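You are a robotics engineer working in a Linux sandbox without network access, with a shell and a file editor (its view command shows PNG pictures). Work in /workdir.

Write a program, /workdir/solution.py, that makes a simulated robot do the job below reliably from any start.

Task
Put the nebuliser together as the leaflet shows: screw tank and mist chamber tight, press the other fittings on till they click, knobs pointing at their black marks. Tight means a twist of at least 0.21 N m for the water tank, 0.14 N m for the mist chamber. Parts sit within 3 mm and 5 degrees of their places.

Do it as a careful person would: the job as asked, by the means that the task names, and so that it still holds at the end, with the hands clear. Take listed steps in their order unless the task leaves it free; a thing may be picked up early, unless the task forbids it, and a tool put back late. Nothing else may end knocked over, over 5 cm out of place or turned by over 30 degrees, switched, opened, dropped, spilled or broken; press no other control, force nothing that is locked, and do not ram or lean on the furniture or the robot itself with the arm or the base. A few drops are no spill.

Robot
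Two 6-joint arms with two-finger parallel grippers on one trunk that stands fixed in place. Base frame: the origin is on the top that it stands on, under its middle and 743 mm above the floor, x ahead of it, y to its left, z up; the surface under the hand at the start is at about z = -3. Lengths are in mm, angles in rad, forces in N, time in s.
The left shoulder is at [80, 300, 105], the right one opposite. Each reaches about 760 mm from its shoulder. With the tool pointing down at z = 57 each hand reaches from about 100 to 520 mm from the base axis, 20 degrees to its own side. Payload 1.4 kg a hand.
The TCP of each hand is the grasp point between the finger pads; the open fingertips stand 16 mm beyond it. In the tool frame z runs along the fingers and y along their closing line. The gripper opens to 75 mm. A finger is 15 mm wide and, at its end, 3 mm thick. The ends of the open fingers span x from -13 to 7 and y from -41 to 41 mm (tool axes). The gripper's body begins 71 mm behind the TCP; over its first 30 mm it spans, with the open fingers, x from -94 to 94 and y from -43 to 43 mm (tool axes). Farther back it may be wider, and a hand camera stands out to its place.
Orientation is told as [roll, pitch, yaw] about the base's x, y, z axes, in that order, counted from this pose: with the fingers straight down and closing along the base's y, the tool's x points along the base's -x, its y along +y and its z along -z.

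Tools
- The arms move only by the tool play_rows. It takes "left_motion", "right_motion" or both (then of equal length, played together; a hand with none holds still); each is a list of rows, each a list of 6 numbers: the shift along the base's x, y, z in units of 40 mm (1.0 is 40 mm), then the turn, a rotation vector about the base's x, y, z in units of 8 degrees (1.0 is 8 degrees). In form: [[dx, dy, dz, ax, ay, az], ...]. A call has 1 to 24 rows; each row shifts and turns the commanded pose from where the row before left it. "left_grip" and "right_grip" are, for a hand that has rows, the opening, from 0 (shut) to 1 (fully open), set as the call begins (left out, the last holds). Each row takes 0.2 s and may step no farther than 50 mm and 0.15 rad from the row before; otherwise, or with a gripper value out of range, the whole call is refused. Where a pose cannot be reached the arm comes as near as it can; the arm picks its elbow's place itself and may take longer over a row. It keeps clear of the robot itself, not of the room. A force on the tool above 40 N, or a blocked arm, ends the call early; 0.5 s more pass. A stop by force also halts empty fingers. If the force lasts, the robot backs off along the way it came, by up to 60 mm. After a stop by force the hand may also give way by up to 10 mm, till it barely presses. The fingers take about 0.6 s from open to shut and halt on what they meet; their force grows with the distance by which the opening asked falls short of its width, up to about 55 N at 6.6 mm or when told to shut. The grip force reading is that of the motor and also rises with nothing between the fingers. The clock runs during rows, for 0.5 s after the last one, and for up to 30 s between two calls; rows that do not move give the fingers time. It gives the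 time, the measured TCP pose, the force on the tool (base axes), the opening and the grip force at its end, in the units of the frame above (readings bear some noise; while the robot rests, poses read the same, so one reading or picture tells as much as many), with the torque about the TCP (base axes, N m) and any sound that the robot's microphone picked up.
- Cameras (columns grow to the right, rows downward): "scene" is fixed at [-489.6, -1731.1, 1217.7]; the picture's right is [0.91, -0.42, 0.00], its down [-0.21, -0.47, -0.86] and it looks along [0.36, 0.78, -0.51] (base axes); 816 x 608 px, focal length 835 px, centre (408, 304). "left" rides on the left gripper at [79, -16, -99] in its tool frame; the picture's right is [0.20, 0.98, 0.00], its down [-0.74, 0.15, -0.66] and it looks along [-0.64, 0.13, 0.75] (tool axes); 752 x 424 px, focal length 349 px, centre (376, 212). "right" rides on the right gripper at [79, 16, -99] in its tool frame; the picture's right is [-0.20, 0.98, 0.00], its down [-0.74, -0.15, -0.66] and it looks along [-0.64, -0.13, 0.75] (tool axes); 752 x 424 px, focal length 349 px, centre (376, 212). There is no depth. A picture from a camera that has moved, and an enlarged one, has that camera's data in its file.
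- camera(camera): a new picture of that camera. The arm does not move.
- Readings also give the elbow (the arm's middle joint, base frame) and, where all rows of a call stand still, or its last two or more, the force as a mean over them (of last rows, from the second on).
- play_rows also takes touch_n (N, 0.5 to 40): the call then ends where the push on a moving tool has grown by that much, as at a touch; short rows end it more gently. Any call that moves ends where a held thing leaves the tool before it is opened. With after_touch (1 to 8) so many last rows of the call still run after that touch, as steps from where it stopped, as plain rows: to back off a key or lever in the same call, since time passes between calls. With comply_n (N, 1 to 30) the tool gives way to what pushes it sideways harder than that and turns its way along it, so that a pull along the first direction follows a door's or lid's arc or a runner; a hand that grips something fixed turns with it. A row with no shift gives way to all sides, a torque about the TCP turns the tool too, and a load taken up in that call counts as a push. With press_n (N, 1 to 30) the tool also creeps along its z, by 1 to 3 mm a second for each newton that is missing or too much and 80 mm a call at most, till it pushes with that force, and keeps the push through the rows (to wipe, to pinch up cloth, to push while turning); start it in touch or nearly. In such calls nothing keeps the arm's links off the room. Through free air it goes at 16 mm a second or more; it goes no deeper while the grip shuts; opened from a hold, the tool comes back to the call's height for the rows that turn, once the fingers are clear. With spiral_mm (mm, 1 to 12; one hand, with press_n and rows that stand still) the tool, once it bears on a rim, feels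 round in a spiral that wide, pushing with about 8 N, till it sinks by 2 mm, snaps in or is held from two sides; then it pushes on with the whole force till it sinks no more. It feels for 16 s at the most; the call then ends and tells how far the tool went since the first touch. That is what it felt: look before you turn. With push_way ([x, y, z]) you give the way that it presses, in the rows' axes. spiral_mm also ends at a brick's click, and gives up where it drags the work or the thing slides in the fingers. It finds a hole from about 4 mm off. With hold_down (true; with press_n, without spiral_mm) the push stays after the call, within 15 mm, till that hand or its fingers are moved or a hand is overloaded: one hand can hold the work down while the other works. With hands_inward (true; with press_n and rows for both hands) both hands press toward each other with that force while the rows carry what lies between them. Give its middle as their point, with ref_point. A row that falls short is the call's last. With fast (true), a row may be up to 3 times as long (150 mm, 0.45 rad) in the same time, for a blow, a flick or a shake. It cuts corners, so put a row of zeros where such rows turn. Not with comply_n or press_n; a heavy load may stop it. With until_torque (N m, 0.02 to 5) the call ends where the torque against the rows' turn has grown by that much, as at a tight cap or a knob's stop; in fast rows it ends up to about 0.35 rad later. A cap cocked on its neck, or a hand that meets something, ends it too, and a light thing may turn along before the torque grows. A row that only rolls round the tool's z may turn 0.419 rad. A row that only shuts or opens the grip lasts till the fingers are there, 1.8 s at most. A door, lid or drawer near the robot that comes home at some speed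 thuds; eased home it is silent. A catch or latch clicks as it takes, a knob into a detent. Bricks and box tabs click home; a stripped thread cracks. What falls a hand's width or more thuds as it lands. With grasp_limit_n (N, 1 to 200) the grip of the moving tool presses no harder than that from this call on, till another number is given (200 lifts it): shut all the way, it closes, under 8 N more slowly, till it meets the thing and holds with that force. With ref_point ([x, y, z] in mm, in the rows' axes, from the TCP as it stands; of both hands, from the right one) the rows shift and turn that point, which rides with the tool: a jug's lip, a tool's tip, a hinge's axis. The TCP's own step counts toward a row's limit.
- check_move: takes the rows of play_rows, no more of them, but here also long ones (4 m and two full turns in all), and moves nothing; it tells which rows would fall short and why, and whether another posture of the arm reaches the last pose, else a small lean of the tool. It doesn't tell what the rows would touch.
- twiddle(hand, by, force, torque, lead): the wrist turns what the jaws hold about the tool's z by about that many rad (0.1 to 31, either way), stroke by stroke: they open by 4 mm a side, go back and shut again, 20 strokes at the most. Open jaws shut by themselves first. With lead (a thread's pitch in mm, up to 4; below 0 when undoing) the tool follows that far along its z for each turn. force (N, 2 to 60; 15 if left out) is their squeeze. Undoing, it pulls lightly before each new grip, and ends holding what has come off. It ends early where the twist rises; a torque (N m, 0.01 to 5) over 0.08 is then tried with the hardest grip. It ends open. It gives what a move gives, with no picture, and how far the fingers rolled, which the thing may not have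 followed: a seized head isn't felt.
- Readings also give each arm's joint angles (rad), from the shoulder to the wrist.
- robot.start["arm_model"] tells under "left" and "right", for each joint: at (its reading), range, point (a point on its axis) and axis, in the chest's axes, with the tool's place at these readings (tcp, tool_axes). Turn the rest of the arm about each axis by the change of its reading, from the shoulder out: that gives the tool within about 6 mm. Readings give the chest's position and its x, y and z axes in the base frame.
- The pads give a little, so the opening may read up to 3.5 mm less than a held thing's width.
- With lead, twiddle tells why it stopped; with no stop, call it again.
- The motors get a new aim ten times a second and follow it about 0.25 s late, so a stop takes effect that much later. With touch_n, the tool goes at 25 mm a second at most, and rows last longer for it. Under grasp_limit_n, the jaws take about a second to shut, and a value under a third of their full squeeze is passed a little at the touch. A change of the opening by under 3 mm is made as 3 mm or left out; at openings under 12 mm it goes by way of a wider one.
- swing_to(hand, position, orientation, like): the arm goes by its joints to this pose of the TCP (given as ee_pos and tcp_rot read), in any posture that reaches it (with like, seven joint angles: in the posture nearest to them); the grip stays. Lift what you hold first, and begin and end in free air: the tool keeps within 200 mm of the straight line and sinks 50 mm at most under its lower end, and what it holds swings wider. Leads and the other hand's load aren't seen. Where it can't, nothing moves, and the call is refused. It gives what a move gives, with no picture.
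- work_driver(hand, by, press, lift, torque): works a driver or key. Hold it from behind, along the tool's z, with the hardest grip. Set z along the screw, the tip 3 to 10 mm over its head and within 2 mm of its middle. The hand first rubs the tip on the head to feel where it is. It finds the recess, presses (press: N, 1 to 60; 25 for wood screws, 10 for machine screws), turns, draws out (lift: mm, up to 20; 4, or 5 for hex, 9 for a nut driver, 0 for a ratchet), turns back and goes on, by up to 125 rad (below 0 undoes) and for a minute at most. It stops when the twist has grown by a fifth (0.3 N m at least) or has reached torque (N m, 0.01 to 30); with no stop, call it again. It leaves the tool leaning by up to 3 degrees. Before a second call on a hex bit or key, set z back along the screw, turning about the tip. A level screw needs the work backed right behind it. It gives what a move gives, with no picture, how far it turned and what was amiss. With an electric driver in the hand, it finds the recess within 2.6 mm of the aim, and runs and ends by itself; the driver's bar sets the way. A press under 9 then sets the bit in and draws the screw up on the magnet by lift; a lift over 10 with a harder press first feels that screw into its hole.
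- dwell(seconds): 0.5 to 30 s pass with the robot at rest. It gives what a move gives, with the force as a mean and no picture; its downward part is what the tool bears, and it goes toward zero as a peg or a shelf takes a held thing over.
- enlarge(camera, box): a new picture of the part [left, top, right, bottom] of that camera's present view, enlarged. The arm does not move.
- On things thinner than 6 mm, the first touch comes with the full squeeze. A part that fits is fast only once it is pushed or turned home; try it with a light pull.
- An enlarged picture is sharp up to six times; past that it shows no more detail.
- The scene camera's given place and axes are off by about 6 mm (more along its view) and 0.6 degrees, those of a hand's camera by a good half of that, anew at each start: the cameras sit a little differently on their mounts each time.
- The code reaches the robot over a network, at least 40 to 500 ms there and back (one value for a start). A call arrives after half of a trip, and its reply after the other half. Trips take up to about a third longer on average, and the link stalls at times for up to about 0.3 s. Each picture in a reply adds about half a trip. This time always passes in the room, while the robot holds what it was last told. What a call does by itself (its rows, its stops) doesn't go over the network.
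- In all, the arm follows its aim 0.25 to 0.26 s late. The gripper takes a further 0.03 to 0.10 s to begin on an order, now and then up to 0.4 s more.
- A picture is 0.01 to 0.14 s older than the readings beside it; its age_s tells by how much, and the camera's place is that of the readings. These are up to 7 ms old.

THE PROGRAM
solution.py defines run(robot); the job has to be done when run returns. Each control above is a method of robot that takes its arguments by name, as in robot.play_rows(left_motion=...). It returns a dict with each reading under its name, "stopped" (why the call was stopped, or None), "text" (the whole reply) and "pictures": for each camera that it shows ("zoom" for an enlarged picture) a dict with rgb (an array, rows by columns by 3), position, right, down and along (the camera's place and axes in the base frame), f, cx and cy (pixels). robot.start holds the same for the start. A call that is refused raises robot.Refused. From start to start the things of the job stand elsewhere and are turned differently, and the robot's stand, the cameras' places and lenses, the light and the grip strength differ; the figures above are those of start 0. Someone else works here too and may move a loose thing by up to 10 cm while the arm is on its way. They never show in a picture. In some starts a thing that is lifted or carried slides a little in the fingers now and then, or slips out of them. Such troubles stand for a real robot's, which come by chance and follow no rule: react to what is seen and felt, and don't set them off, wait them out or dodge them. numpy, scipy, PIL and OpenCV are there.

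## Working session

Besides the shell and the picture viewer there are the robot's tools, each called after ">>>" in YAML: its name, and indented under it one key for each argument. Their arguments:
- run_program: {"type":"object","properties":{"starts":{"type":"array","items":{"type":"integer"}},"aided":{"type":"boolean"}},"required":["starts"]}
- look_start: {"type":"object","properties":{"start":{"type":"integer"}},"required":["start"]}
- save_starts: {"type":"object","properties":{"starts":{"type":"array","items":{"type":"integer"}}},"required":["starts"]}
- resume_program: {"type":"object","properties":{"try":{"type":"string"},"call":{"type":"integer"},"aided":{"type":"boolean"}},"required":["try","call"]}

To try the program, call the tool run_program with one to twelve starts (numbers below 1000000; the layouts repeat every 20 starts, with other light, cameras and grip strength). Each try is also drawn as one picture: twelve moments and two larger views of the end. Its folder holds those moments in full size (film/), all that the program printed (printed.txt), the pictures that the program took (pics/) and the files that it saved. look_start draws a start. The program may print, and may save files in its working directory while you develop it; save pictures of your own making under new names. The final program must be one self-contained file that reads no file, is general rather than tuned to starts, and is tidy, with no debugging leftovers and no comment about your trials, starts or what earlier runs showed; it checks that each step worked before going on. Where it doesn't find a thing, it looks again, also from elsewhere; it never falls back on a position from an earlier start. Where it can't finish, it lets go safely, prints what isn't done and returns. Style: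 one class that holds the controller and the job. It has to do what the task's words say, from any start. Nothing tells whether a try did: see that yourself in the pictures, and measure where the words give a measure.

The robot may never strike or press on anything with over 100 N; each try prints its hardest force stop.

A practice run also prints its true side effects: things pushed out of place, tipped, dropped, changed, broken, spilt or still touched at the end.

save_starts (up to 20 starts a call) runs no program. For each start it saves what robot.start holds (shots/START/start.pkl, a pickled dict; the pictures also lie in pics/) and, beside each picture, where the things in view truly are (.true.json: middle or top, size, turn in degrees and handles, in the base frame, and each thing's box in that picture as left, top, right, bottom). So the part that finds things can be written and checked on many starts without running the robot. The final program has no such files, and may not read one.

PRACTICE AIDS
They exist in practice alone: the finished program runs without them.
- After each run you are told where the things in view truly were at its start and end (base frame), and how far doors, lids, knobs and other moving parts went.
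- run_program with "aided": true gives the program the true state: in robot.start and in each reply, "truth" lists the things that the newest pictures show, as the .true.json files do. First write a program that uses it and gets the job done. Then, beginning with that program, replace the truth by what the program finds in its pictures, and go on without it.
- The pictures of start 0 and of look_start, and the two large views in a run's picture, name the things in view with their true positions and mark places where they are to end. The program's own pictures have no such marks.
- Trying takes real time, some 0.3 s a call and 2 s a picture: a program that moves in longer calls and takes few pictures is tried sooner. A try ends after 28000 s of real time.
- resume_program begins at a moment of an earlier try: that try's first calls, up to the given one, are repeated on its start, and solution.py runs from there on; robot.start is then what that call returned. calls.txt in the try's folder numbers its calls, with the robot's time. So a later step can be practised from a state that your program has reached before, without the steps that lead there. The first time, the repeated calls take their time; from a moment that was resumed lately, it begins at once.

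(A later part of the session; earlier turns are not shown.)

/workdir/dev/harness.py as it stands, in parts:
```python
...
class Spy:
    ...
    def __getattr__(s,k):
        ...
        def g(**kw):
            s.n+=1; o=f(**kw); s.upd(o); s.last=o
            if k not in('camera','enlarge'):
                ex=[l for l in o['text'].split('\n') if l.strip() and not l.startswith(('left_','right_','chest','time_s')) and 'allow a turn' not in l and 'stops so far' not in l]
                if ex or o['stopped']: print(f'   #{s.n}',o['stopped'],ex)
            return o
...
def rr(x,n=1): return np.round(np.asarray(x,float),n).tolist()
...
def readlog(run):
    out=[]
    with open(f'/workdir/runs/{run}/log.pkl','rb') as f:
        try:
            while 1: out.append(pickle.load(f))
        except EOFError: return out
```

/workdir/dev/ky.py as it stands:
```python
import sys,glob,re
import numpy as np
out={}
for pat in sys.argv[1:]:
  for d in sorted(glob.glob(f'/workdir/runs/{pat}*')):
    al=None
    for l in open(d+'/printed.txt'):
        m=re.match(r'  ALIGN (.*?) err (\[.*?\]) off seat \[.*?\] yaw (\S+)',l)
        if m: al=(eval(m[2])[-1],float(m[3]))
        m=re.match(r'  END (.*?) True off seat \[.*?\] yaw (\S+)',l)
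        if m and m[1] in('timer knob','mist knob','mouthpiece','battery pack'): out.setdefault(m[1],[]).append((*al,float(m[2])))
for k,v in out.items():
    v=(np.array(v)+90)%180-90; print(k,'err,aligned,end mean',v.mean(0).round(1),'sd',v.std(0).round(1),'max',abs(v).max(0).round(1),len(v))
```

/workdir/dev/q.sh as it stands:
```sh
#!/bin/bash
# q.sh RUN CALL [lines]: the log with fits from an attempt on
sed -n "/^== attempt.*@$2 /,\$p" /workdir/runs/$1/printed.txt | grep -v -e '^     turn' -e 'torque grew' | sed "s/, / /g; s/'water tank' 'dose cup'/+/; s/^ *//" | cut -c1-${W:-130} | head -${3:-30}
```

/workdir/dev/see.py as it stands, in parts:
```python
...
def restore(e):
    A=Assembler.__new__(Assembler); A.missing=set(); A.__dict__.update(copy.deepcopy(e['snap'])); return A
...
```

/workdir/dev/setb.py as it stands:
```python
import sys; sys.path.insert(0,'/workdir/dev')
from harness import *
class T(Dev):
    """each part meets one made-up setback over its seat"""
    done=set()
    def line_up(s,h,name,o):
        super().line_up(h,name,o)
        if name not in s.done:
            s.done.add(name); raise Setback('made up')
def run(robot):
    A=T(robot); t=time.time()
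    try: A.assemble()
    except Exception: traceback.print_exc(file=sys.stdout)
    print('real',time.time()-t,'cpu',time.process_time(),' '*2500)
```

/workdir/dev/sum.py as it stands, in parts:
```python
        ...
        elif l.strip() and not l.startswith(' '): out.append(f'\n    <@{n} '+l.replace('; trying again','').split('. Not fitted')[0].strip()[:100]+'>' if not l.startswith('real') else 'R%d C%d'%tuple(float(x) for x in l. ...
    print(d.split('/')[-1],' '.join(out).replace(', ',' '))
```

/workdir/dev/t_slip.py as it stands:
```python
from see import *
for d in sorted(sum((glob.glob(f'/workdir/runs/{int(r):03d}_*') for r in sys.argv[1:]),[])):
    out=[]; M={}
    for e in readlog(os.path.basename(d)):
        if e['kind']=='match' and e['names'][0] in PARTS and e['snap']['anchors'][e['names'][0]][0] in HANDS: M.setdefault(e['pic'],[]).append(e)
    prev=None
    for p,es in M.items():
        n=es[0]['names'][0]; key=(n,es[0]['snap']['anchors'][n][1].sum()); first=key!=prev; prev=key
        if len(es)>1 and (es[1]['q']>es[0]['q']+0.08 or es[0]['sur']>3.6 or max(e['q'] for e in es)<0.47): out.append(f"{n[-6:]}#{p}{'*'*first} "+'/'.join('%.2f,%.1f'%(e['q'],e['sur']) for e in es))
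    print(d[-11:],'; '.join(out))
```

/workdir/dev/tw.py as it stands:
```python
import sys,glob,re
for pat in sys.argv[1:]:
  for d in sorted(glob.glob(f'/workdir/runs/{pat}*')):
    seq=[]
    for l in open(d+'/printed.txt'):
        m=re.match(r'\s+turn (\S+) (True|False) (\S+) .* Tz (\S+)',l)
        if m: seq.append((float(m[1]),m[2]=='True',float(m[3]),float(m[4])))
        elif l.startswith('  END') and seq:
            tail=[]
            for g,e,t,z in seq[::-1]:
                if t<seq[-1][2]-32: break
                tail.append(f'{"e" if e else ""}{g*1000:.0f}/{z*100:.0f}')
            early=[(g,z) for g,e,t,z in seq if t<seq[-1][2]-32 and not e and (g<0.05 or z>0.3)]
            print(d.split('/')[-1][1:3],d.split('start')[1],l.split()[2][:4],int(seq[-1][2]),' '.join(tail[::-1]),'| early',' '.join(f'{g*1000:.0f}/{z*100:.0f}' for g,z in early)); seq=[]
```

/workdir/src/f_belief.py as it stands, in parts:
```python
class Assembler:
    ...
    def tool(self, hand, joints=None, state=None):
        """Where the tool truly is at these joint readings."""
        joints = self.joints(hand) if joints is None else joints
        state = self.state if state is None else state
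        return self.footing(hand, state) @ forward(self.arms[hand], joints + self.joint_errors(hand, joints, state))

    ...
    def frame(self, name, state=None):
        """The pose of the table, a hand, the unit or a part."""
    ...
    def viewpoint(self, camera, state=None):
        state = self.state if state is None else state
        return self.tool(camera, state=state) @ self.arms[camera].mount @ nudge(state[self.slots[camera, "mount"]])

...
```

```bash
cd /workdir && export OMP_NUM_THREADS=1 OPENBLAS_NUM_THREADS=1; python dev/sum.py 37 | tr '\n' ' ' | sed -E 's/ +<@[0-9]+ [a-z ]*: made up>//g; s/037_/\n/g'; echo; python dev/ky.py 037; python dev/tw.py 037; (cd dev; python t_slip.py 37)
```

```text
start81      <@0 FALSE pleated tube #29 [-2.0 21.0 -0.0] 0.0>      <@54 water tank: the water tank isn't where it was> tank cup baffle chambe*2@314 filter batt(-0) cover*2@661 timer(-1) mistk(1) tube mouthp(-1) R3082 C131 
start83 tank cup baffle chambe*2@360 filter batt(0) cover*2@672 > timer(-1) mistk(0) tube {#1002  left hand out of reach approached as far as the arm can: row 1 (row 1: the arm wou}      <@992 mouthpiece: the left arm was stopped (out of reach)> {#1017  left hand out of reach approached as far as the arm can: row 1 (row 1: the arm wou}      <@1009 mouthpiece: the left arm was stopped (out of reach)> mouthp(0) R2875 C140 
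start84 tank cup baffle[-1.8 0.1 0.1]t0 chambe*2@339 filter {#542 stopped in row 6 (right hand): the held thing left the tool; the commanded pose is no}      <@533 battery pack: the right arm was stopped (stopped in row 6 (right hand): the held thing left the tool> batt(-0) cover*2@718 timer(1) mistk(-0) tube mouthp(-0) R3439 C150 
start85 {#1  head pan tilt: 0.337 0.935} {#2  head pan tilt: 0.337 0.935} {#4  head pan tilt: 0.337 0.935} {#5  head pan tilt: 0.337 0.935} {#6  head pan tilt: 0.337 0.935} {#8  head pan tilt: 0.337 0.935} {#9  head pan tilt: 0.337 0.935} {#11  head pan tilt: 0.337 0.935} {#12  head pan tilt: 0.337 0.935} {#13  head pan tilt: 0.337 0.935} {#14  head pan tilt: 0.337 0.935} {#16  head pan tilt: 0.337 0.935} {#18  head pan tilt: 0.337 0.935} {#19  head pan tilt: 0.337 0.935} {#20  head pan tilt: 0.337 0.935} {#22  head pan tilt: 0.337 0.935} {#24  head pan tilt: 0.337 0.935} {#25  head pan tilt: 0.337 0.935} {#26  head pan tilt: 0.337 0.935} {#27  head pan tilt: 0.337 0.935} {#29  head pan tilt: 0.337 0.935} {#30  head pan tilt: 0.337 0.935} {#31  head pan tilt: 0.337 0.935} {#33  head pan tilt: 0.337 0.935} {#42  head pan tilt: 0.337 0.935} {#43  head pan tilt: 0.337 0.935} {#44  head pan tilt: 0.337 0.935} {#48  head pan tilt: 0.337 0.935} {#49  head pan tilt: 0.337 0.935} {#56  head pan tilt: 0.337 0.935} {#57  head pan tilt: 0.337 0.935} {#60  head pan tilt: 0.337 0.935} {#61  head pan tilt: 0.337 0.935} {#63  head pan tilt: 0.337 0.935} {#64  head pan tilt: 0.337 0.935} {#66  head pan tilt: 0.337 0.935} {#67  head pan tilt: 0.337 0.935} {#68  head pan tilt: 0.337 0.935} {#72  head pan tilt: 0.337 0.935} {#74  head pan tilt: 0.337 0.935} {#76  head pan tilt: 0.337 0.935} {#77  head pan tilt: 0.337 0.935} {#78  head pan tilt: 0.337 0.935} {#79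  head pan tilt: 0.337 0.935} {#80  head pan tilt: 0.337 0.935} {#81  head pan tilt: 0.337 0.935} {#82  head pan tilt: 0.337 0.935} {#83  head pan tilt: 0.337 0.935} {#84  head pan tilt: 0.337 0.935} {#86  head pan tilt: 0.337 0.935} {#89  head pan tilt: 0.337 0.935} {#90  head pan tilt: 0.337 0.935} {#93  head pan tilt: 0.337 0.935} {#94  head pan tilt: 0.337 0.935} {#95  head pan tilt: 0.337 0.935} {#96  head pan tilt: 0.337 0.935} {#98  head pan tilt: 0.337 0.935} {#99  head pan tilt: 0.337 0.935} {#100  head pan tilt: 0.337 0.935} {#101  head pan tilt: 0.337 0.935} {#102  head pan tilt: 0.337 0.935} {#103  head pan tilt: 0.337 0.935} {#104  head pan tilt: 0.337 0.935} {#105  head pan tilt: 0.337 0.935} {#106  head pan tilt: 0.337 0.935} {#108  head pan tilt: 0.337 0.935} {#110  head pan tilt: 0.337 0.935} {#112  head pan tilt: 0.337 0.935} {#113  head pan tilt: 0.337 0.935} {#114  head pan tilt: 0.337 0.935} {#115  head pan tilt: 0.337 0.935} {#116  head pan tilt: 0.337 0.935} {#117  head pan tilt: 0.337 0.935} {#118  head pan tilt: 0.337 0.935} {#119  head pan tilt: 0.337 0.935} {#120  head pan tilt: 0.337 0.935} {#122  head pan tilt: 0.337 0.935} {#125  head pan tilt: 0.337 0.935} {#126  head pan tilt: 0.337 0.935} {#127  head pan tilt: 0.337 0.935} {#128  head pan tilt: 0.337 0.935} {#129  head pan tilt: 0.337 0.935} {#130  head pan tilt: 0.337 0.935} {#131  head pan tilt: 0.337 0.935} {#132  head pan tilt: 0.337 0.935} {#134  head pan tilt: 0.337 0.935} {#135  head pan tilt: 0.337 0.935} {#136  head pan tilt: 0.337 0.935} {#137  head pan tilt: 0.337 0.935} {#138  head pan tilt: 0.337 0.935} {#139  head pan tilt: 0.337 0.935} {#141  head pan tilt: 0.337 0.935} {#142  head pan tilt: 0.337 0.935} {#143  head pan tilt: 0.337 0.935} {#145  head pan tilt: 0.337 0.935}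 {#146  head pan tilt: 0.337 0.935} {#147  head pan tilt: 0.337 0.935} {#148  head pan tilt: 0.337 0.935} {#150  head pan tilt: 0.337 0.935} {#151  head pan tilt: 0.337 0.935} {#152  head pan tilt: 0.337 0.935} {#153  head pan tilt: 0.337 0.935} {#154  head pan tilt: 0.337 0.935} {#155  head pan tilt: 0.337 0.935} {#156  head pan tilt: 0.337 0.935} {#157  head pan tilt: 0.337 0.935} {#158  head pan tilt: 0.337 0.935} {#159  head pan tilt: 0.337 0.935} {#160  head pan tilt: 0.337 0.935} {#161  head pan tilt: 0.337 0.935} {#162  head pan tilt: 0.337 0.935} {#163  head pan tilt: 0.337 0.935} {#164  head pan tilt: 0.337 0.935} {#165  head pan tilt: 0.337 0.935} {#167  head pan tilt: 0.337 0.935} {#168  head pan tilt: 0.337 0.935} {#169  head pan tilt: 0.337 0.935} {#170  head pan tilt: 0.337 0.935} {#171  head pan tilt: 0.337 0.935} {#172  head pan tilt: 0.337 0.935} {#173  head pan tilt: 0.337 0.935} {#174  head pan tilt: 0.337 0.935} {#175  head pan tilt: 0.337 0.935} {#176  head pan tilt: 0.337 0.935} {#177  head pan tilt: 0.337 0.935} {#178  head pan tilt: 0.337 0.935} {#179  head pan tilt: 0.337 0.935} {#180  head pan tilt: 0.337 0.935} {#181  head pan tilt: 0.337 0.935} {#182  head pan tilt: 0.337 0.935} {#183  head pan tilt: 0.337 0.935} {#184  head pan tilt: 0.337 0.935} tank {#186  head pan tilt: 0.337 0.935} {#188  head pan tilt: 0.337 0.935} {#190  head pan tilt: 0.337 0.935} {#191  head pan tilt: 0.337 0.935} {#192  head pan tilt: 0.337 0.935} {#194  head pan tilt: 0.337 0.935} {#195  head pan tilt: 0.337 0.935} {#198  head pan tilt: 0.337 0.935} {#199  head pan tilt: 0.337 0.935} {#200  head pan tilt: 0.337 0.935} {#201  head pan tilt: 0.337 0.935} {#202  head pan tilt: 0.337 0.935} {#203  head pan tilt: 0.337 0.935} {#204  head pan tilt: 0.337 0.935} {#205  head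 pan tilt: 0.337 0.935} {#207  head pan tilt: 0.337 0.935} {#208  head pan tilt: 0.337 0.935} {#209  head pan tilt: 0.337 0.935} {#210  head pan tilt: 0.337 0.935} {#212  head pan tilt: 0.337 0.935} {#213  head pan tilt: 0.337 0.935} {#214  head pan tilt: 0.337 0.935} {#215  head pan tilt: 0.337 0.935} {#216  head pan tilt: 0.337 0.935} {#217  head pan tilt: 0.337 0.935} {#218  head pan tilt: 0.337 0.935} {#219  head pan tilt: 0.337 0.935} {#221  head pan tilt: 0.337 0.935} {#223  head pan tilt: 0.337 0.935} {#225  head pan tilt: 0.337 0.935} {#226  head pan tilt: 0.337 0.935} {#227  head pan tilt: 0.337 0.935} {#228  head pan tilt: 0.337 0.935} {#229  head pan tilt: 0.337 0.935} {#231  head pan tilt: 0.337 0.935} {#234  head pan tilt: 0.337 0.935} {#235  head pan tilt: 0.337 0.935} {#236  head pan tilt: 0.337 0.935} {#237  head pan tilt: 0.337 0.935} {#239  head pan tilt: 0.337 0.935} {#240  head pan tilt: 0.337 0.935} {#241  head pan tilt: 0.337 0.935} {#242  head pan tilt: 0.337 0.935} {#243  head pan tilt: 0.337 0.935} {#244  head pan tilt: 0.337 0.935} {#245  head pan tilt: 0.337 0.935} {#246  head pan tilt: 0.337 0.935} {#248  head pan tilt: 0.337 0.935} {#249  head pan tilt: 0.337 0.935} {#250  head pan tilt: 0.337 0.935} {#251  head pan tilt: 0.337 0.935} cup {#253  head pan tilt: 0.337 0.935} {#255  head pan tilt: 0.337 0.935} {#257  head pan tilt: 0.337 0.935} {#258  head pan tilt: 0.337 0.935} {#259  head pan tilt: 0.337 0.935} {#260  head pan tilt: 0.337 0.935} {#261  head pan tilt: 0.337 0.935} {#262  head pan tilt: 0.337 0.935} {#263  head pan tilt: 0.337 0.935} {#265  head pan tilt: 0.337 0.935} {#266  head pan tilt: 0.337 0.935} {#269  head pan tilt: 0.337 0.935} {#270  head pan tilt: 0.337 0.935} {#271  head pan tilt: 0.337 0.935} {#272  head pan tilt: 0.337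 0.935} {#275  head pan tilt: 0.337 0.935} {#276  head pan tilt: 0.337 0.935} {#277  head pan tilt: 0.337 0.935} {#278  head pan tilt: 0.337 0.935} {#280  head pan tilt: 0.337 0.935} {#281  head pan tilt: 0.337 0.935} {#282  head pan tilt: 0.337 0.935} {#283  head pan tilt: 0.337 0.935} {#284  head pan tilt: 0.337 0.935} {#285  head pan tilt: 0.337 0.935} {#286  head pan tilt: 0.337 0.935} {#287  head pan tilt: 0.337 0.935} {#289  head pan tilt: 0.337 0.935} {#291  head pan tilt: 0.337 0.935} {#293  head pan tilt: 0.337 0.935} {#294  head pan tilt: 0.337 0.935} {#295  head pan tilt: 0.337 0.935} {#296  head pan tilt: 0.337 0.935} {#297  head pan tilt: 0.337 0.935} {#298  head pan tilt: 0.337 0.935} {#299  head pan tilt: 0.337 0.935} {#301  head pan tilt: 0.337 0.935} {#304  head pan tilt: 0.337 0.935} {#305  head pan tilt: 0.337 0.935} {#306  head pan tilt: 0.337 0.935} {#307  head pan tilt: 0.337 0.935} {#308  head pan tilt: 0.337 0.935} {#309  head pan tilt: 0.337 0.935} {#310  head pan tilt: 0.337 0.935} {#311  head pan tilt: 0.337 0.935} {#313  head pan tilt: 0.337 0.935} {#314  head pan tilt: 0.337 0.935} {#315  head pan tilt: 0.337 0.935} {#316  head pan tilt: 0.337 0.935} baffle {#318  head pan tilt: 0.337 0.935} {#320  head pan tilt: 0.337 0.935} {#322  head pan tilt: 0.337 0.935} {#323  head pan tilt: 0.337 0.935} {#324  head pan tilt: 0.337 0.935} {#325  head pan tilt: 0.337 0.935} {#326  head pan tilt: 0.337 0.935} {#328  head pan tilt: 0.337 0.935} {#329  head pan tilt: 0.337 0.935} {#332  head pan tilt: 0.337 0.935} {#333  head pan tilt: 0.337 0.935} {#334  head pan tilt: 0.337 0.935} {#335  head pan tilt: 0.337 0.935} {#336  head pan tilt: 0.337 0.935} {#337  head pan tilt: 0.337 0.935} {#338  head pan tilt: 0.337 0.935} {#339  head pan tilt: 0.337 0.935} {#341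  head pan tilt: 0.337 0.935} {#342  head pan tilt: 0.337 0.935} {#343  head pan tilt: 0.337 0.935} {#345  head pan tilt: 0.337 0.935} {#346  head pan tilt: 0.337 0.935} {#347  head pan tilt: 0.337 0.935} {#348  head pan tilt: 0.337 0.935} {#349  head pan tilt: 0.337 0.935} {#350  head pan tilt: 0.337 0.935} {#351  head pan tilt: 0.337 0.935} {#352  head pan tilt: 0.337 0.935} {#354  head pan tilt: 0.337 0.935} {#356  head pan tilt: 0.337 0.935} {#358  head pan tilt: 0.337 0.935} {#359  head pan tilt: 0.337 0.935} {#360  head pan tilt: 0.337 0.935} {#361  head pan tilt: 0.337 0.935} {#362  head pan tilt: 0.337 0.935} {#364  head pan tilt: 0.337 0.935} {#367  head pan tilt: 0.337 0.935} {#368  head pan tilt: 0.337 0.935} {#369  head pan tilt: 0.337 0.935} {#370  head pan tilt: 0.337 0.935} {#372  head pan tilt: 0.337 0.935} {#376  head pan tilt: 0.337 0.935} {#377  head pan tilt: 0.337 0.935} {#378  head pan tilt: 0.337 0.935} {#379  head pan tilt: 0.337 0.935} {#380  head pan tilt: 0.337 0.935} {#381  head pan tilt: 0.337 0.935} {#382  head pan tilt: 0.337 0.935} {#383  head pan tilt: 0.337 0.935} {#384  head pan tilt: 0.337 0.935} {#385  head pan tilt: 0.337 0.935} {#386  head pan tilt: 0.337 0.935} {#387  head pan tilt: 0.337 0.935} {#388  head pan tilt: 0.337 0.935} {#389  head pan tilt: 0.337 0.935} {#390  head pan tilt: 0.337 0.935} {#391  head pan tilt: 0.337 0.935} {#392  head pan tilt: 0.337 0.935} {#393  head pan tilt: 0.337 0.935} {#394  head pan tilt: 0.337 0.935} {#395  head pan tilt: 0.337 0.935} {#396  head pan tilt: 0.337 0.935} {#397  head pan tilt: 0.337 0.935} {#399  head pan tilt: 0.337 0.935} {#400  head pan tilt: 0.337 0.935} {#402  head pan tilt: 0.337 0.935} {#403  head pan tilt: 0.337 0.935} {#404  head pan tilt: 0.337 0.935} {#405  head pan tilt: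 0.337 0.935} {#406  head pan tilt: 0.337 0.935} {#407  head pan tilt: 0.337 0.935} {#408  head pan tilt: 0.337 0.935} {#409  head pan tilt: 0.337 0.935} {#410  head pan tilt: 0.337 0.935} {#411  head pan tilt: 0.337 0.935} {#412  head pan tilt: 0.337 0.935} {#413  head pan tilt: 0.337 0.935} {#414  head pan tilt: 0.337 0.935} {#415  head pan tilt: 0.337 0.935} {#417  head pan tilt: 0.337 0.935} {#418  head pan tilt: 0.337 0.935} {#419  head pan tilt: 0.337 0.935} {#420  head pan tilt: 0.337 0.935} {#421  head pan tilt: 0.337 0.935} {#422  head pan tilt: 0.337 0.935} {#423  head pan tilt: 0.337 0.935} {#424  head pan tilt: 0.337 0.935} {#425  head pan tilt: 0.337 0.935} {#426  head pan tilt: 0.337 0.935} {#427  head pan tilt: 0.337 0.935} {#428  head pan tilt: 0.337 0.935} {#429  head pan tilt: 0.337 0.935} {#431  head pan tilt: 0.337 0.935} {#432  head pan tilt: 0.337 0.935} {#433  head pan tilt: 0.337 0.935} {#434  head pan tilt: 0.337 0.935} {#435  head pan tilt: 0.337 0.935} {#436  head pan tilt: 0.337 0.935} {#437  head pan tilt: 0.337 0.935} {#438  head pan tilt: 0.337 0.935} {#439  head pan tilt: 0.337 0.935} {#440  head pan tilt: 0.337 0.935} {#441  head pan tilt: 0.337 0.935} {#442  head pan tilt: 0.337 0.935} {#444  head pan tilt: 0.337 0.935} {#445  head pan tilt: 0.337 0.935} {#446  head pan tilt: 0.337 0.935} {#447  head pan tilt: 0.337 0.935} {#448  head pan tilt: 0.337 0.935} {#449  head pan tilt: 0.337 0.935} {#450  head pan tilt: 0.337 0.935} {#451  head pan tilt: 0.337 0.935} chambe*2@353 {#453  head pan tilt: 0.337 0.935} {#454  head pan tilt: 0.337 0.935} {#455  head pan tilt: 0.337 0.935} {#457  head pan tilt: 0.337 0.935} {#458  head pan tilt: 0.337 0.935} {#459  head pan tilt: 0.337 0.935} {#461  head pan tilt: 0.337 0.935} {#462  head pan tilt: 0.337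 0.935} {#463  head pan tilt: 0.337 0.935} {#464  head pan tilt: 0.337 0.935} {#465  head pan tilt: 0.337 0.935} {#466  head pan tilt: 0.337 0.935} {#467  head pan tilt: 0.337 0.935} {#468  head pan tilt: 0.337 0.935} {#469  head pan tilt: 0.337 0.935} {#471  head pan tilt: 0.337 0.935} {#474  head pan tilt: 0.337 0.935} {#475  head pan tilt: 0.337 0.935} {#476  head pan tilt: 0.337 0.935} {#477  head pan tilt: 0.337 0.935} {#478  head pan tilt: 0.337 0.935} {#479  head pan tilt: 0.337 0.935} {#480  head pan tilt: 0.337 0.935} {#481  head pan tilt: 0.337 0.935} {#483  head pan tilt: 0.337 0.935} {#484  head pan tilt: 0.337 0.935} {#485  head pan tilt: 0.337 0.935} {#487  head pan tilt: 0.337 0.935} {#488  head pan tilt: 0.337 0.935} {#489  head pan tilt: 0.337 0.935} {#490  head pan tilt: 0.337 0.935} {#491  head pan tilt: 0.337 0.935} {#492  head pan tilt: 0.337 0.935} {#493  head pan tilt: 0.337 0.935} {#494  head pan tilt: 0.337 0.935} {#496  head pan tilt: 0.337 0.935} {#498  head pan tilt: 0.337 0.935} {#500  head pan tilt: 0.337 0.935} {#501  head pan tilt: 0.337 0.935} {#502  head pan tilt: 0.337 0.935} {#503  head pan tilt: 0.337 0.935} {#504  head pan tilt: 0.337 0.935} {#505  head pan tilt: 0.337 0.935} {#506  head pan tilt: 0.337 0.935} {#507  head pan tilt: 0.337 0.935} {#508  head pan tilt: 0.337 0.935} {#510  head pan tilt: 0.337 0.935} {#511  head pan tilt: 0.337 0.935} {#514  head pan tilt: 0.337 0.935} {#515  head pan tilt: 0.337 0.935} {#516  head pan tilt: 0.337 0.935} {#517  head pan tilt: 0.337 0.935} {#518  head pan tilt: 0.337 0.935} {#519  head pan tilt: 0.337 0.935} {#520  head pan tilt: 0.337 0.935} {#521  head pan tilt: 0.337 0.935} {#523  head pan tilt: 0.337 0.935} {#524  hea< truncated 3931 characters >pan tilt: 0.337 0.935} {#675  head pan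 tilt: 0.337 0.935} {#676  head pan tilt: 0.337 0.935} batt(0)*3@588 {#677  head pan tilt: 0.337 0.935} {#678  head pan tilt: 0.337 0.935} {#679  head pan tilt: 0.337 0.935} {#681  head pan tilt: 0.337 0.935} {#682  head pan tilt: 0.337 0.935} {#683  head pan tilt: 0.337 0.935} {#685  head pan tilt: 0.337 0.935} {#686  head pan tilt: 0.337 0.935} {#687  head pan tilt: 0.337 0.935} {#688  head pan tilt: 0.337 0.935} {#689  head pan tilt: 0.337 0.935} {#690  head pan tilt: 0.337 0.935} {#691  head pan tilt: 0.337 0.935} {#692  head pan tilt: 0.337 0.935} {#693  head pan tilt: 0.337 0.935} {#695  head pan tilt: 0.337 0.935} {#698  head pan tilt: 0.337 0.935} {#699  head pan tilt: 0.337 0.935} {#700  head pan tilt: 0.337 0.935} {#701  head pan tilt: 0.337 0.935} {#702  head pan tilt: 0.337 0.935} {#703  head pan tilt: 0.337 0.935} {#705  head pan tilt: 0.337 0.935} {#706  head pan tilt: 0.337 0.935} {#707  head pan tilt: 0.337 0.935} {#709  head pan tilt: 0.337 0.935} {#710  head pan tilt: 0.337 0.935} {#711  head pan tilt: 0.337 0.935} {#712  head pan tilt: 0.337 0.935} {#713  head pan tilt: 0.337 0.935} {#714  head pan tilt: 0.337 0.935} {#715  head pan tilt: 0.337 0.935} {#716  head pan tilt: 0.337 0.935} {#718  head pan tilt: 0.337 0.935} {#720  head pan tilt: 0.337 0.935} {#722  head pan tilt: 0.337 0.935} {#723  head pan tilt: 0.337 0.935} {#724  head pan tilt: 0.337 0.935} {#725  head pan tilt: 0.337 0.935} {#726  head pan tilt: 0.337 0.935} {#728  head pan tilt: 0.337 0.935} {#729  head pan tilt: 0.337 0.935} {#732  head pan tilt: 0.337 0.935} {#733  head pan tilt: 0.337 0.935} {#734  head pan tilt: 0.337 0.935} {#735  head pan tilt: 0.337 0.935} {#737  head pan tilt: 0.337 0.935} {#740  head pan tilt: 0.337 0.935} {#741  head pan tilt: 0.337 0.935} {#742  head pan tilt: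 0.337 0.935} {#743  head pan tilt: 0.337 0.935} {#744  head pan tilt: 0.337 0.935} {#745  head pan tilt: 0.337 0.935} {#746  head pan tilt: 0.337 0.935} {#747  head pan tilt: 0.337 0.935} {#749  head pan tilt: 0.337 0.935} {#750  head pan tilt: 0.337 0.935} {#751  head pan tilt: 0.337 0.935} {#753  head pan tilt: 0.337 0.935} {#754  head pan tilt: 0.337 0.935} {#755  head pan tilt: 0.337 0.935} cover*2@717 {#756  head pan tilt: 0.337 0.935} {#757  head pan tilt: 0.337 0.935} {#759  head pan tilt: 0.337 0.935} {#761  head pan tilt: 0.337 0.935} {#762  head pan tilt: 0.337 0.935} {#763  head pan tilt: 0.337 0.935} {#764  head pan tilt: 0.337 0.935} {#765  head pan tilt: 0.337 0.935} {#766  head pan tilt: 0.337 0.935} {#767  head pan tilt: 0.337 0.935} {#768  head pan tilt: 0.337 0.935} {#769  head pan tilt: 0.337 0.935} {#771  head pan tilt: 0.337 0.935} {#772  head pan tilt: 0.337 0.935} {#773  head pan tilt: 0.337 0.935} {#774  head pan tilt: 0.337 0.935} {#775  head pan tilt: 0.337 0.935} {#777  head pan tilt: 0.337 0.935} {#778  head pan tilt: 0.337 0.935} {#779  head pan tilt: 0.337 0.935} {#780  head pan tilt: 0.337 0.935} > {#781  head pan tilt: 0.337 0.935} {#783  head pan tilt: 0.337 0.935} {#784  head pan tilt: 0.337 0.935} {#785  head pan tilt: 0.337 0.935} {#787  head pan tilt: 0.337 0.935} {#788  head pan tilt: 0.337 0.935} {#789  head pan tilt: 0.337 0.935} {#790  head pan tilt: 0.337 0.935} {#791  head pan tilt: 0.337 0.935} {#792  head pan tilt: 0.337 0.935} {#793  head pan tilt: 0.337 0.935} {#794  head pan tilt: 0.337 0.935} {#795  head pan tilt: 0.337 0.935} {#796  head pan tilt: 0.337 0.935} {#797  head pan tilt: 0.337 0.935} {#799  head pan tilt: 0.337 0.935} {#802  head pan tilt: 0.337 0.935} {#803  head pan tilt: 0.337 0.935} {#804  head pan tilt: 0.337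 0.935} {#805  head pan tilt: 0.337 0.935} {#807  head pan tilt: 0.337 0.935} {#808  head pan tilt: 0.337 0.935} {#809  head pan tilt: 0.337 0.935} {#811  head pan tilt: 0.337 0.935} {#812  head pan tilt: 0.337 0.935} {#813  head pan tilt: 0.337 0.935} {#814  head pan tilt: 0.337 0.935} {#815  head pan tilt: 0.337 0.935} {#816  head pan tilt: 0.337 0.935} {#817  head pan tilt: 0.337 0.935} {#818  head pan tilt: 0.337 0.935} {#820  head pan tilt: 0.337 0.935} {#822  head pan tilt: 0.337 0.935} {#824  head pan tilt: 0.337 0.935} {#825  head pan tilt: 0.337 0.935} {#826  head pan tilt: 0.337 0.935} {#828  head pan tilt: 0.337 0.935} {#831  head pan tilt: 0.337 0.935} {#832  head pan tilt: 0.337 0.935} {#833  head pan tilt: 0.337 0.935} {#834  head pan tilt: 0.337 0.935} {#835  head pan tilt: 0.337 0.935} {#836  head pan tilt: 0.337 0.935} {#837  head pan tilt: 0.337 0.935} {#838  head pan tilt: 0.337 0.935} {#840  head pan tilt: 0.337 0.935} {#841  head pan tilt: 0.337 0.935} {#842  head pan tilt: 0.337 0.935} {#843  head pan tilt: 0.337 0.935} {#844  head pan tilt: 0.337 0.935} {#845  head pan tilt: 0.337 0.935} {#847  head pan tilt: 0.337 0.935} {#848  head pan tilt: 0.337 0.935} {#849  head pan tilt: 0.337 0.935} {#851  head pan tilt: 0.337 0.935} {#852  head pan tilt: 0.337 0.935} {#853  head pan tilt: 0.337 0.935} timer(0) {#854  head pan tilt: 0.337 0.935} {#855  head pan tilt: 0.337 0.935} {#857  head pan tilt: 0.337 0.935} {#859  head pan tilt: 0.337 0.935} {#860  head pan tilt: 0.337 0.935} {#861  head pan tilt: 0.337 0.935} {#862  head pan tilt: 0.337 0.935} {#863  head pan tilt: 0.337 0.935} {#865  head pan tilt: 0.337 0.935} {#866  head pan tilt: 0.337 0.935} {#867  head pan tilt: 0.337 0.935} {#868  head pan tilt: 0.337 0.935} {#869  head pan tilt: 0.337 0.935}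 {#871  head pan tilt: 0.337 0.935} {#872  head pan tilt: 0.337 0.935} {#873  head pan tilt: 0.337 0.935} {#874  head pan tilt: 0.337 0.935} > {#875  head pan tilt: 0.337 0.935} {#877  head pan tilt: 0.337 0.935} {#878  head pan tilt: 0.337 0.935} {#879  head pan tilt: 0.337 0.935} {#881  head pan tilt: 0.337 0.935} {#882  head pan tilt: 0.337 0.935} {#883  head pan tilt: 0.337 0.935} {#884  head pan tilt: 0.337 0.935} {#885  head pan tilt: 0.337 0.935} {#887  head pan tilt: 0.337 0.935} {#888  head pan tilt: 0.337 0.935} {#891  head pan tilt: 0.337 0.935} {#892  head pan tilt: 0.337 0.935} {#893  head pan tilt: 0.337 0.935} {#894  head pan tilt: 0.337 0.935} {#895  head pan tilt: 0.337 0.935} {#896  head pan tilt: 0.337 0.935} {#897  head pan tilt: 0.337 0.935} {#898  head pan tilt: 0.337 0.935} {#900  head pan tilt: 0.337 0.935} {#901  head pan tilt: 0.337 0.935} {#903  head pan tilt: 0.337 0.935} {#904  head pan tilt: 0.337 0.935} {#905  head pan tilt: 0.337 0.935} {#907  head pan tilt: 0.337 0.935} {#908  head pan tilt: 0.337 0.935} {#909  head pan tilt: 0.337 0.935} {#910  head pan tilt: 0.337 0.935} {#911  head pan tilt: 0.337 0.935} {#912  head pan tilt: 0.337 0.935} {#913  head pan tilt: 0.337 0.935} {#914  head pan tilt: 0.337 0.935} {#916  head pan tilt: 0.337 0.935} {#918  head pan tilt: 0.337 0.935} {#920  head pan tilt: 0.337 0.935} {#921  head pan tilt: 0.337 0.935} {#922  head pan tilt: 0.337 0.935} {#923  head pan tilt: 0.337 0.935} {#924  head pan tilt: 0.337 0.935} {#925  head pan tilt: 0.337 0.935} {#926  head pan tilt: 0.337 0.935} {#927  head pan tilt: 0.337 0.935} {#928  head pan tilt: 0.337 0.935} {#929  head pan tilt: 0.337 0.935} {#930  head pan tilt: 0.337 0.935} {#932  head pan tilt: 0.337 0.935} {#935  head pan tilt: 0.337 0.935} {#936  head pan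 tilt: 0.337 0.935} {#938  head pan tilt: 0.337 0.935} {#939  head pan tilt: 0.337 0.935} {#940  head pan tilt: 0.337 0.935} {#941  head pan tilt: 0.337 0.935} {#942  head pan tilt: 0.337 0.935} {#943  head pan tilt: 0.337 0.935} {#944  head pan tilt: 0.337 0.935} {#945  head pan tilt: 0.337 0.935} {#947  head pan tilt: 0.337 0.935} {#948  head pan tilt: 0.337 0.935} {#949  head pan tilt: 0.337 0.935} {#950  head pan tilt: 0.337 0.935} {#951  head pan tilt: 0.337 0.935} {#952  head pan tilt: 0.337 0.935} {#953  head pan tilt: 0.337 0.935} {#954  head pan tilt: 0.337 0.935} {#956  head pan tilt: 0.337 0.935} {#957  head pan tilt: 0.337 0.935} {#958  head pan tilt: 0.337 0.935} {#960  head pan tilt: 0.337 0.935} {#961  head pan tilt: 0.337 0.935} {#962  head pan tilt: 0.337 0.935} mistk(0) {#963  head pan tilt: 0.337 0.935} {#965  head pan tilt: 0.337 0.935} {#967  head pan tilt: 0.337 0.935} {#968  head pan tilt: 0.337 0.935} {#969  head pan tilt: 0.337 0.935} {#971  head pan tilt: 0.337 0.935} {#974  head pan tilt: 0.337 0.935} {#975  head pan tilt: 0.337 0.935} {#977  head pan tilt: 0.337 0.935} {#978  head pan tilt: 0.337 0.935} {#979  head pan tilt: 0.337 0.935} {#981  head pan tilt: 0.337 0.935} {#982  head pan tilt: 0.337 0.935} {#983  head pan tilt: 0.337 0.935} {#984  head pan tilt: 0.337 0.935} {#985  head pan tilt: 0.337 0.935} {#986  head pan tilt: 0.337 0.935} {#987  head pan tilt: 0.337 0.935} {#988  head pan tilt: 0.337 0.935} {#990  head pan tilt: 0.337 0.935} {#992  head pan tilt: 0.337 0.935} {#994  head pan tilt: 0.337 0.935} {#995  head pan tilt: 0.337 0.935} {#996  head pan tilt: 0.337 0.935} {#997  head pan tilt: 0.337 0.935} {#998  head pan tilt: 0.337 0.935} {#1000  head pan tilt: 0.337 0.935} {#1003  head pan tilt: 0.337 0.935} {#1004  head pan tilt: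 0.337 0.935} {#1006  head pan tilt: 0.337 0.935} {#1007  head pan tilt: 0.337 0.935} {#1009  head pan tilt: 0.337 0.935} {#1010  head pan tilt: 0.337 0.935} {#1011  head pan tilt: 0.337 0.935} {#1013  head pan tilt: 0.337 0.935} {#1014  head pan tilt: 0.337 0.935} {#1015  head pan tilt: 0.337 0.935} tube {#1016  head pan tilt: 0.337 0.935} {#1017  head pan tilt: 0.337 0.935} {#1018  head pan tilt: 0.337 0.935} {#1020  head pan tilt: 0.337 0.935} {#1022  head pan tilt: 0.337 0.935} {#1023  head pan tilt: 0.337 0.935} {#1024  head pan tilt: 0.337 0.935} {#1025  head pan tilt: 0.337 0.935} {#1026  head pan tilt: 0.337 0.935} {#1027  head pan tilt: 0.337 0.935} {#1028  head pan tilt: 0.337 0.935} {#1029  head pan tilt: 0.337 0.935} {#1030  head pan tilt: 0.337 0.935} {#1031  head pan tilt: 0.337 0.935} {#1032  head pan tilt: 0.337 0.935} {#1034  head pan tilt: 0.337 0.935} {#1036  head pan tilt: 0.337 0.935} {#1037  head pan tilt: 0.337 0.935} {#1038  head pan tilt: 0.337 0.935} {#1039  head pan tilt: 0.337 0.935} > {#1040  head pan tilt: 0.337 0.935} {#1042  head pan tilt: 0.337 0.935} {#1043  head pan tilt: 0.337 0.935} {#1044  head pan tilt: 0.337 0.935} {#1045  head pan tilt: 0.337 0.935} {#1047  head pan tilt: 0.337 0.935} {#1048  head pan tilt: 0.337 0.935} {#1049  head pan tilt: 0.337 0.935} {#1050  head pan tilt: 0.337 0.935} {#1051  head pan tilt: 0.337 0.935} {#1052  head pan tilt: 0.337 0.935} {#1053  head pan tilt: 0.337 0.935} {#1054  head pan tilt: 0.337 0.935} {#1055  head pan tilt: 0.337 0.935} {#1056  head pan tilt: 0.337 0.935} {#1057  head pan tilt: 0.337 0.935} {#1059  head pan tilt: 0.337 0.935} {#1060  head pan tilt: 0.337 0.935} {#1063  head pan tilt: 0.337 0.935} {#1064  head pan tilt: 0.337 0.935} {#1065  head pan tilt: 0.337 0.935} {#1066  head pan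 tilt: 0.337 0.935} {#1067  head pan tilt: 0.337 0.935} {#1068  head pan tilt: 0.337 0.935} {#1069  head pan tilt: 0.337 0.935} {#1070  head pan tilt: 0.337 0.935} {#1072  head pan tilt: 0.337 0.935} {#1073  head pan tilt: 0.337 0.935} {#1075  head pan tilt: 0.337 0.935} {#1076  head pan tilt: 0.337 0.935} {#1077  head pan tilt: 0.337 0.935} {#1078  head pan tilt: 0.337 0.935} {#1080  head pan tilt: 0.337 0.935} {#1081  head pan tilt: 0.337 0.935} {#1082  head pan tilt: 0.337 0.935} {#1083  head pan tilt: 0.337 0.935} {#1084  head pan tilt: 0.337 0.935} {#1085  head pan tilt: 0.337 0.935} {#1086  head pan tilt: 0.337 0.935} {#1087  head pan tilt: 0.337 0.935} {#1089  head pan tilt: 0.337 0.935} {#1091  head pan tilt: 0.337 0.935} {#1093  head pan tilt: 0.337 0.935} {#1094  head pan tilt: 0.337 0.935} {#1095  head pan tilt: 0.337 0.935} {#1096  head pan tilt: 0.337 0.935} {#1097  head pan tilt: 0.337 0.935} {#1099  head pan tilt: 0.337 0.935} {#1100  head pan tilt: 0.337 0.935} {#1103  head pan tilt: 0.337 0.935} {#1104  head pan tilt: 0.337 0.935} {#1105  head pan tilt: 0.337 0.935} {#1106  head pan tilt: 0.337 0.935} {#1108  head pan tilt: 0.337 0.935} {#1109  head pan tilt: 0.337 0.935} {#1110  head pan tilt: 0.337 0.935} {#1112  head pan tilt: 0.337 0.935} {#1113  head pan tilt: 0.337 0.935} {#1114  head pan tilt: 0.337 0.935} mouthp(0) {#1115  head pan tilt: 0.337 0.935} {#1116  head pan tilt: 0.337 0.935} {#1117  head pan tilt: 0.337 0.935} {#1118  head pan tilt: 0.337 0.935} {#1119  head pan tilt: 0.337 0.935} R3230 C174 
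start86 tank cup baffle chambe*2@383 filter > batt(0) cover*2@697 timer(-0) mistk(-0) tube > mouthp(0) R3098 C141 
start87 tank cup baffle chambe*2@307 filter batt(0) cover*2@608 timer(1) mistk(0) tube mouthp(0) R3126 C141 
start88 tank cup baffle[1.0 1.9 0.4]t0 chambe*2@364 filter batt(1) cover*2@690 timer(0) > mistk(0) tube > mouthp(0) R3142 C155 
start89 tank cup baffle chambe*2@339 filter batt(-0) cover*2@681 timer(1) mistk(-0) tube mouthp(-0) R2884 C129 
battery pack err,aligned,end mean [0.1 0.  0.1] sd [0.5 0.5 0.3] max [1.2 1.  1. ] 8
timer knob err,aligned,end mean [-0.2  0.1  0.1] sd [0.8 0.8 0.8] max [1.2 1.  1. ] 8
mist knob err,aligned,end mean [ 0.  -0.1  0.1] sd [0.6 0.6 0.3] max [1.2 1.  1. ] 8
mouthpiece err,aligned,end mean [ 0.2 -0.2 -0.1] sd [0.4 0.4 0.3] max [0.9 1.  1. ] 8
37 81 tank 333 e610/9 e300/25 50/31 45/38 41/40 37/39 42/44 38/41 9/72 | early 
37 81 cham 523 62/16 e541/83 4/83 | early 
37 83 tank 425 e582/43 43/43 4/91 | early 
37 83 cham 463 e593/-1 77/21 e235/30 57/34 51/39 11/77 | early 
37 84 tank 405 e607/13 e483/57 4/73 | early 
37 84 cham 619 e561/66 14/69 | early 
37 85 tank 408 e583/41 40/41 7/76 | early 
37 85 cham 661 e520/6 62/31 43/49 19/67 10/83 | early 
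37 86 tank 410 e575/68 7/95 | early 
37 86 cham 520 e534/0 64/35 66/52 15/95 | early 
37 87 tank 300 e581/47 3/77 | early 
37 87 cham 641 e593/34 18/70 | early 
37 88 tank 355 e597/27 48/34 49/39 41/42 42/43 38/43 36/46 37/50 3/81 | early 
37 88 cham 514 e603/27 54/30 53/35 57/33 18/79 0/86 | early 
37 89 tank 388 e564/58 3/80 | early 
37 89 cham 604 e607/15 e528/98 0/88 | early 
037_start81 r tank#82 0.45,1.7/0.61,0.6; r tank#115 0.26,0.9/0.60,0.4; baffle#249 0.57,1.5/0.76,0.3; y pack#565 0.22,1.5/0.66,0.9; y pack#575 0.21,1.4/0.62,1.2; y pack#602 0.52,2.3/0.63,0.3
037_start83 y pack#592 0.60,0.5/0.71,0.5
037_start84 se cup#213 0.12,0.6/0.58,0.8; filter#509 0.28,0.6/0.74,0.3; y pack#607 0.56,0.5/0.72,0.3; y pack#632 0.19,1.1/0.65,1.4
037_start85 se cup#211 0.13,0.2/0.59,1.2; y pack#616 0.49,0.8/0.58,1.8; y pack#624 0.48,0.4/0.59,1.6; y pack#632 0.46,0.4/0.57,2.1; y pack#641 0.41,0.4/0.42,0.1; y pack#644 0.43,0.3/0.54,1.6; r knob#800 0.37,2.8/0.72,0.6; hpiece#1061 0.59,1.1/0.68,0.3
037_start86 r tank#73 0.23,0.8/0.65,1.0; r tank#116 0.21,1.0/0.66,1.2; y pack#644 0.18,1.9/0.65,1.3; t knob#819 0.56,3.1/0.66,0.6; hpiece#1006 0.55,1.0/0.64,0.2
037_start87 
037_start88 y pack#594 0.64,0.4/0.74,0.4; hpiece#1057 0.43,0.5/0.58,0.9
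037_start89 se cup#211 0.56,1.3/0.67,0.1; y pack#611 0.22,1.3/0.71,0.8; d tube#895 0.46,2.1/0.70,0.6
```

```bash
cd /workdir
cp -r src old/src_ctx8a; sed -i "s/('left_','right_','chest','time_s')/('left_','right_','chest','time_s','head pan')/" dev/harness.py; sed -i -E "/^   #[0-9]+ None \['head pan[^']*'\]$/d; s/'head pan[^']*',? ?//" runs/037_start85/printed.txt; sed -i "s/    print(d.split('\/')\[-1\],' '.join(out).replace(', ',' '))/    print(d.split('\/')[-1],' '.join(out).replace(', ',' ')[:1200])/" dev/sum.py; tail -1 dev/sum.py; W=150 dev/q.sh 037_start84 533 22; sed -n 538,545p runs/037_start84/calls.txt | cut -c1-100; grep -E '^   #(1002|1017) ' runs/037_start83/printed.txt | cut -c1-330; W=110 dev/q.sh 037_start83 992 30 | grep -v '^fit'
```

```text
    print(d.split('/')[-1],' '.join(out).replace(', ',' ')[:1200])
== attempt battery pack @533 t=1292.0
fit #535 right ['battery pack'] q 0.74 s 1.2
fit #535 right ['battery pack'] q 0.75 s 1.0
plan battery pack right cost 0.27 tilt 20.0 w 49.6  0.1 s
fit #537 right ['battery pack'] q 0.65 s 1.9
fit #537 right ['battery pack'] q 0.64 s 1.7
#542 stopped in row 6 (right hand): the held thing left the tool; the commanded pose is now the measured one ['stopped in row 6 (right hand): the held
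battery pack: the right arm was stopped (stopped in row 6 (right hand): the held thing left the tool; the commanded pose is now the measured one)
fit #551 left ['unit' +] q 0.73 s 0.9
fit #551 left ['unit' +] q 0.73 s 0.6
== attempt battery pack @551 t=1329.7
fit #553 left ['battery pack'] q 0.26 s 1.5
fit #553 left ['battery pack'] q 0.69 s 1.1
fit #553 left ['battery pack'] q 0.41 s 2.9
fit #554 left ['battery pack'] q 0.18 s 1.8
fit #554 left ['battery pack'] q 0.47 s 3.5
fit #553 left ['battery pack'] q 0.20 s 1.0
fit #558 right ['battery pack'] q 0.35 s 1.7
fit #558 right ['battery pack'] q 0.29 s 0.7
fit #558 right ['battery pack'] q 0.28 s 0.6
fit #564 right ['battery pack'] q 0.38 s 1.4
fit #564 right ['battery pack'] q 0.32 s 0.8
538 1305.3 s play_rows
539 1307.3 s play_rows
540 1310.0 s play_rows
541 1313.1 s play_rows
542 1315.8 s play_rows
543 1316.9 s swing_to
544 1318.0 s swing_to
545 1319.4 s play_rows
   #1002 None ['left hand out of reach, approached as far as the arm can: row 1 (row 1: the arm would meet the other arm; short by 6.0 mm and 0.017 rad)']
   #1017 None ['left hand out of reach, approached as far as the arm can: row 1 (row 1: the arm would meet the other arm; short by 9.0 mm and 0.017 rad)']
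== attempt mouthpiece @992 t=1954.5
plan mouthpiece left cost 7.89 tilt 40.0 w 29.3  3.0 s
#1002 None ['left hand out of reach approached as far as the arm can: row 1 (row 1: the arm would meet the oth
mouthpiece: the left arm was stopped (out of reach)
== attempt mouthpiece @1009 t=1987.9
plan mouthpiece left cost 11.45 tilt 40.0 w 29.3  3.0 s
#1017 None ['left hand out of reach approached as far as the arm can: row 1 (row 1: the arm would meet the oth
mouthpiece: the left arm was stopped (out of reach)
== attempt mouthpiece @1024 t=2016.0
plan mouthpiece left cost 14.39 tilt 40.0 w 29.3  3.0 s
```

```bash
cd /workdir/dev && export OMP_NUM_THREADS=1 OPENBLAS_NUM_THREADS=1 && sed -n '/attempt battery pack @551/,/plan battery/p' ../runs/037_start84/printed.txt | grep -v "q 0.[0-3]" | cut -c1-90; python - <<'E'
from see import *
L=readlog('037_start84')
for e in L:
    if e['kind']=='play' and 540<=e['n']<=548: r=e['reading']; h=e['hand']; print(e['n'],h,r[h+'_ee_pos'],r[h+'_gripper_width'],r[h+'_grasp_force'],r[h+'_force'])
    if e['kind']=='pic' and e['n'] in(537,553,607): t=e['truth']['battery pack']; print(e['n'],t['centre'],t['yaw'],t['tilt'],rr(restore(e).frame('battery pack')[:3,3]))
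L=readlog('037_start83')
for e in L:
    if e['kind']=='pic' and 992<e['n']<1017: A=restore(e); print(e['n'],[(rr(A.tool(h)[:3,3],0),rr(A.viewpoint(h)[:3,3],0)) for h in HANDS])
E
python see.py 37.84 537 553 554 558 | cut -c1-10
```

```text
== attempt battery pack @551 t=1329.7
   fit #553 left ['battery pack'] q 0.69 s 1.1
   fit #553 left ['battery pack'] q 0.41 s 2.9
   fit #554 left ['battery pack'] q 0.47 s 3.5
   fit #564 right ['battery pack'] q 0.73 s 1.0
   fit #570 right ['battery pack'] q 0.78 s 1.4
   fit #571 right ['battery pack'] q 0.65 s 0.8
   fit #571 right ['battery pack'] q 0.64 s 1.1
  found battery pack #571 [-2.0, -11.0, 1.0] -0.7
   fit #573 right ['battery pack'] q 0.73 s 1.1
   fit #573 right ['battery pack'] q 0.73 s 0.9
  plan battery pack right cost 1.13 tilt 25.0 w 25.8  0.1 s
537 [426.0, -302.0, 25.0] -66.0 0 [414.3, -305.1, 0.4]
540 right [426.5, -302.7, 45.1] 70.0 0.1 [-0.5, 1.1, 1.6]
541 right [426.6, -302.6, 44.3] 48.8 46.0 [-1.4, 0.3, 2.5]
543 right [425.2, -301.0, 83.9] 0.7 0.0 [0.0, -0.8, 0.1]
545 left [268.3, 301.3, 286.8] 14.5 0.0 [0.2, -1.0, -1.0]
547 right [425.2, -300.9, 83.9] 0.7 0.0 [-3.3, -0.2, -1.0]
548 right [425.2, -300.9, 83.9] 0.7 0.0 [-3.1, 0.9, -1.4]
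553 [424.0, -302.0, 25.0] -67.0 0 [412.7, -304.9, 40.5]
607 [424.0, -305.0, 46.0] 0.0 1 [412.1, -307.0, 22.0]
995 [([263.0, 99.0, 183.0], [187.0, 149.0, 271.0]), ([180.0, -268.0, 109.0], [116.0, -232.0, 211.0])]
999 [([170.0, -252.0, 61.0], [83.0, -164.0, 83.0]), ([255.0, -451.0, 264.0], [165.0, -365.0, 272.0])]
1009 [([262.0, 100.0, 183.0], [185.0, 150.0, 270.0]), ([255.0, -452.0, 264.0], [165.0, -365.0, 272.0])]
1012 [([262.0, 100.0, 183.0], [185.0, 150.0, 270.0]), ([189.0, -267.0, 108.0], [146.0, -224.0, 217.0])]
1016 [([173.0, -253.0, 55.0], [85.0, -164.0, 78.0]), ([258.0, -449.0, 263.0], [168.0, -363.0, 271.0])]
537 batter
```

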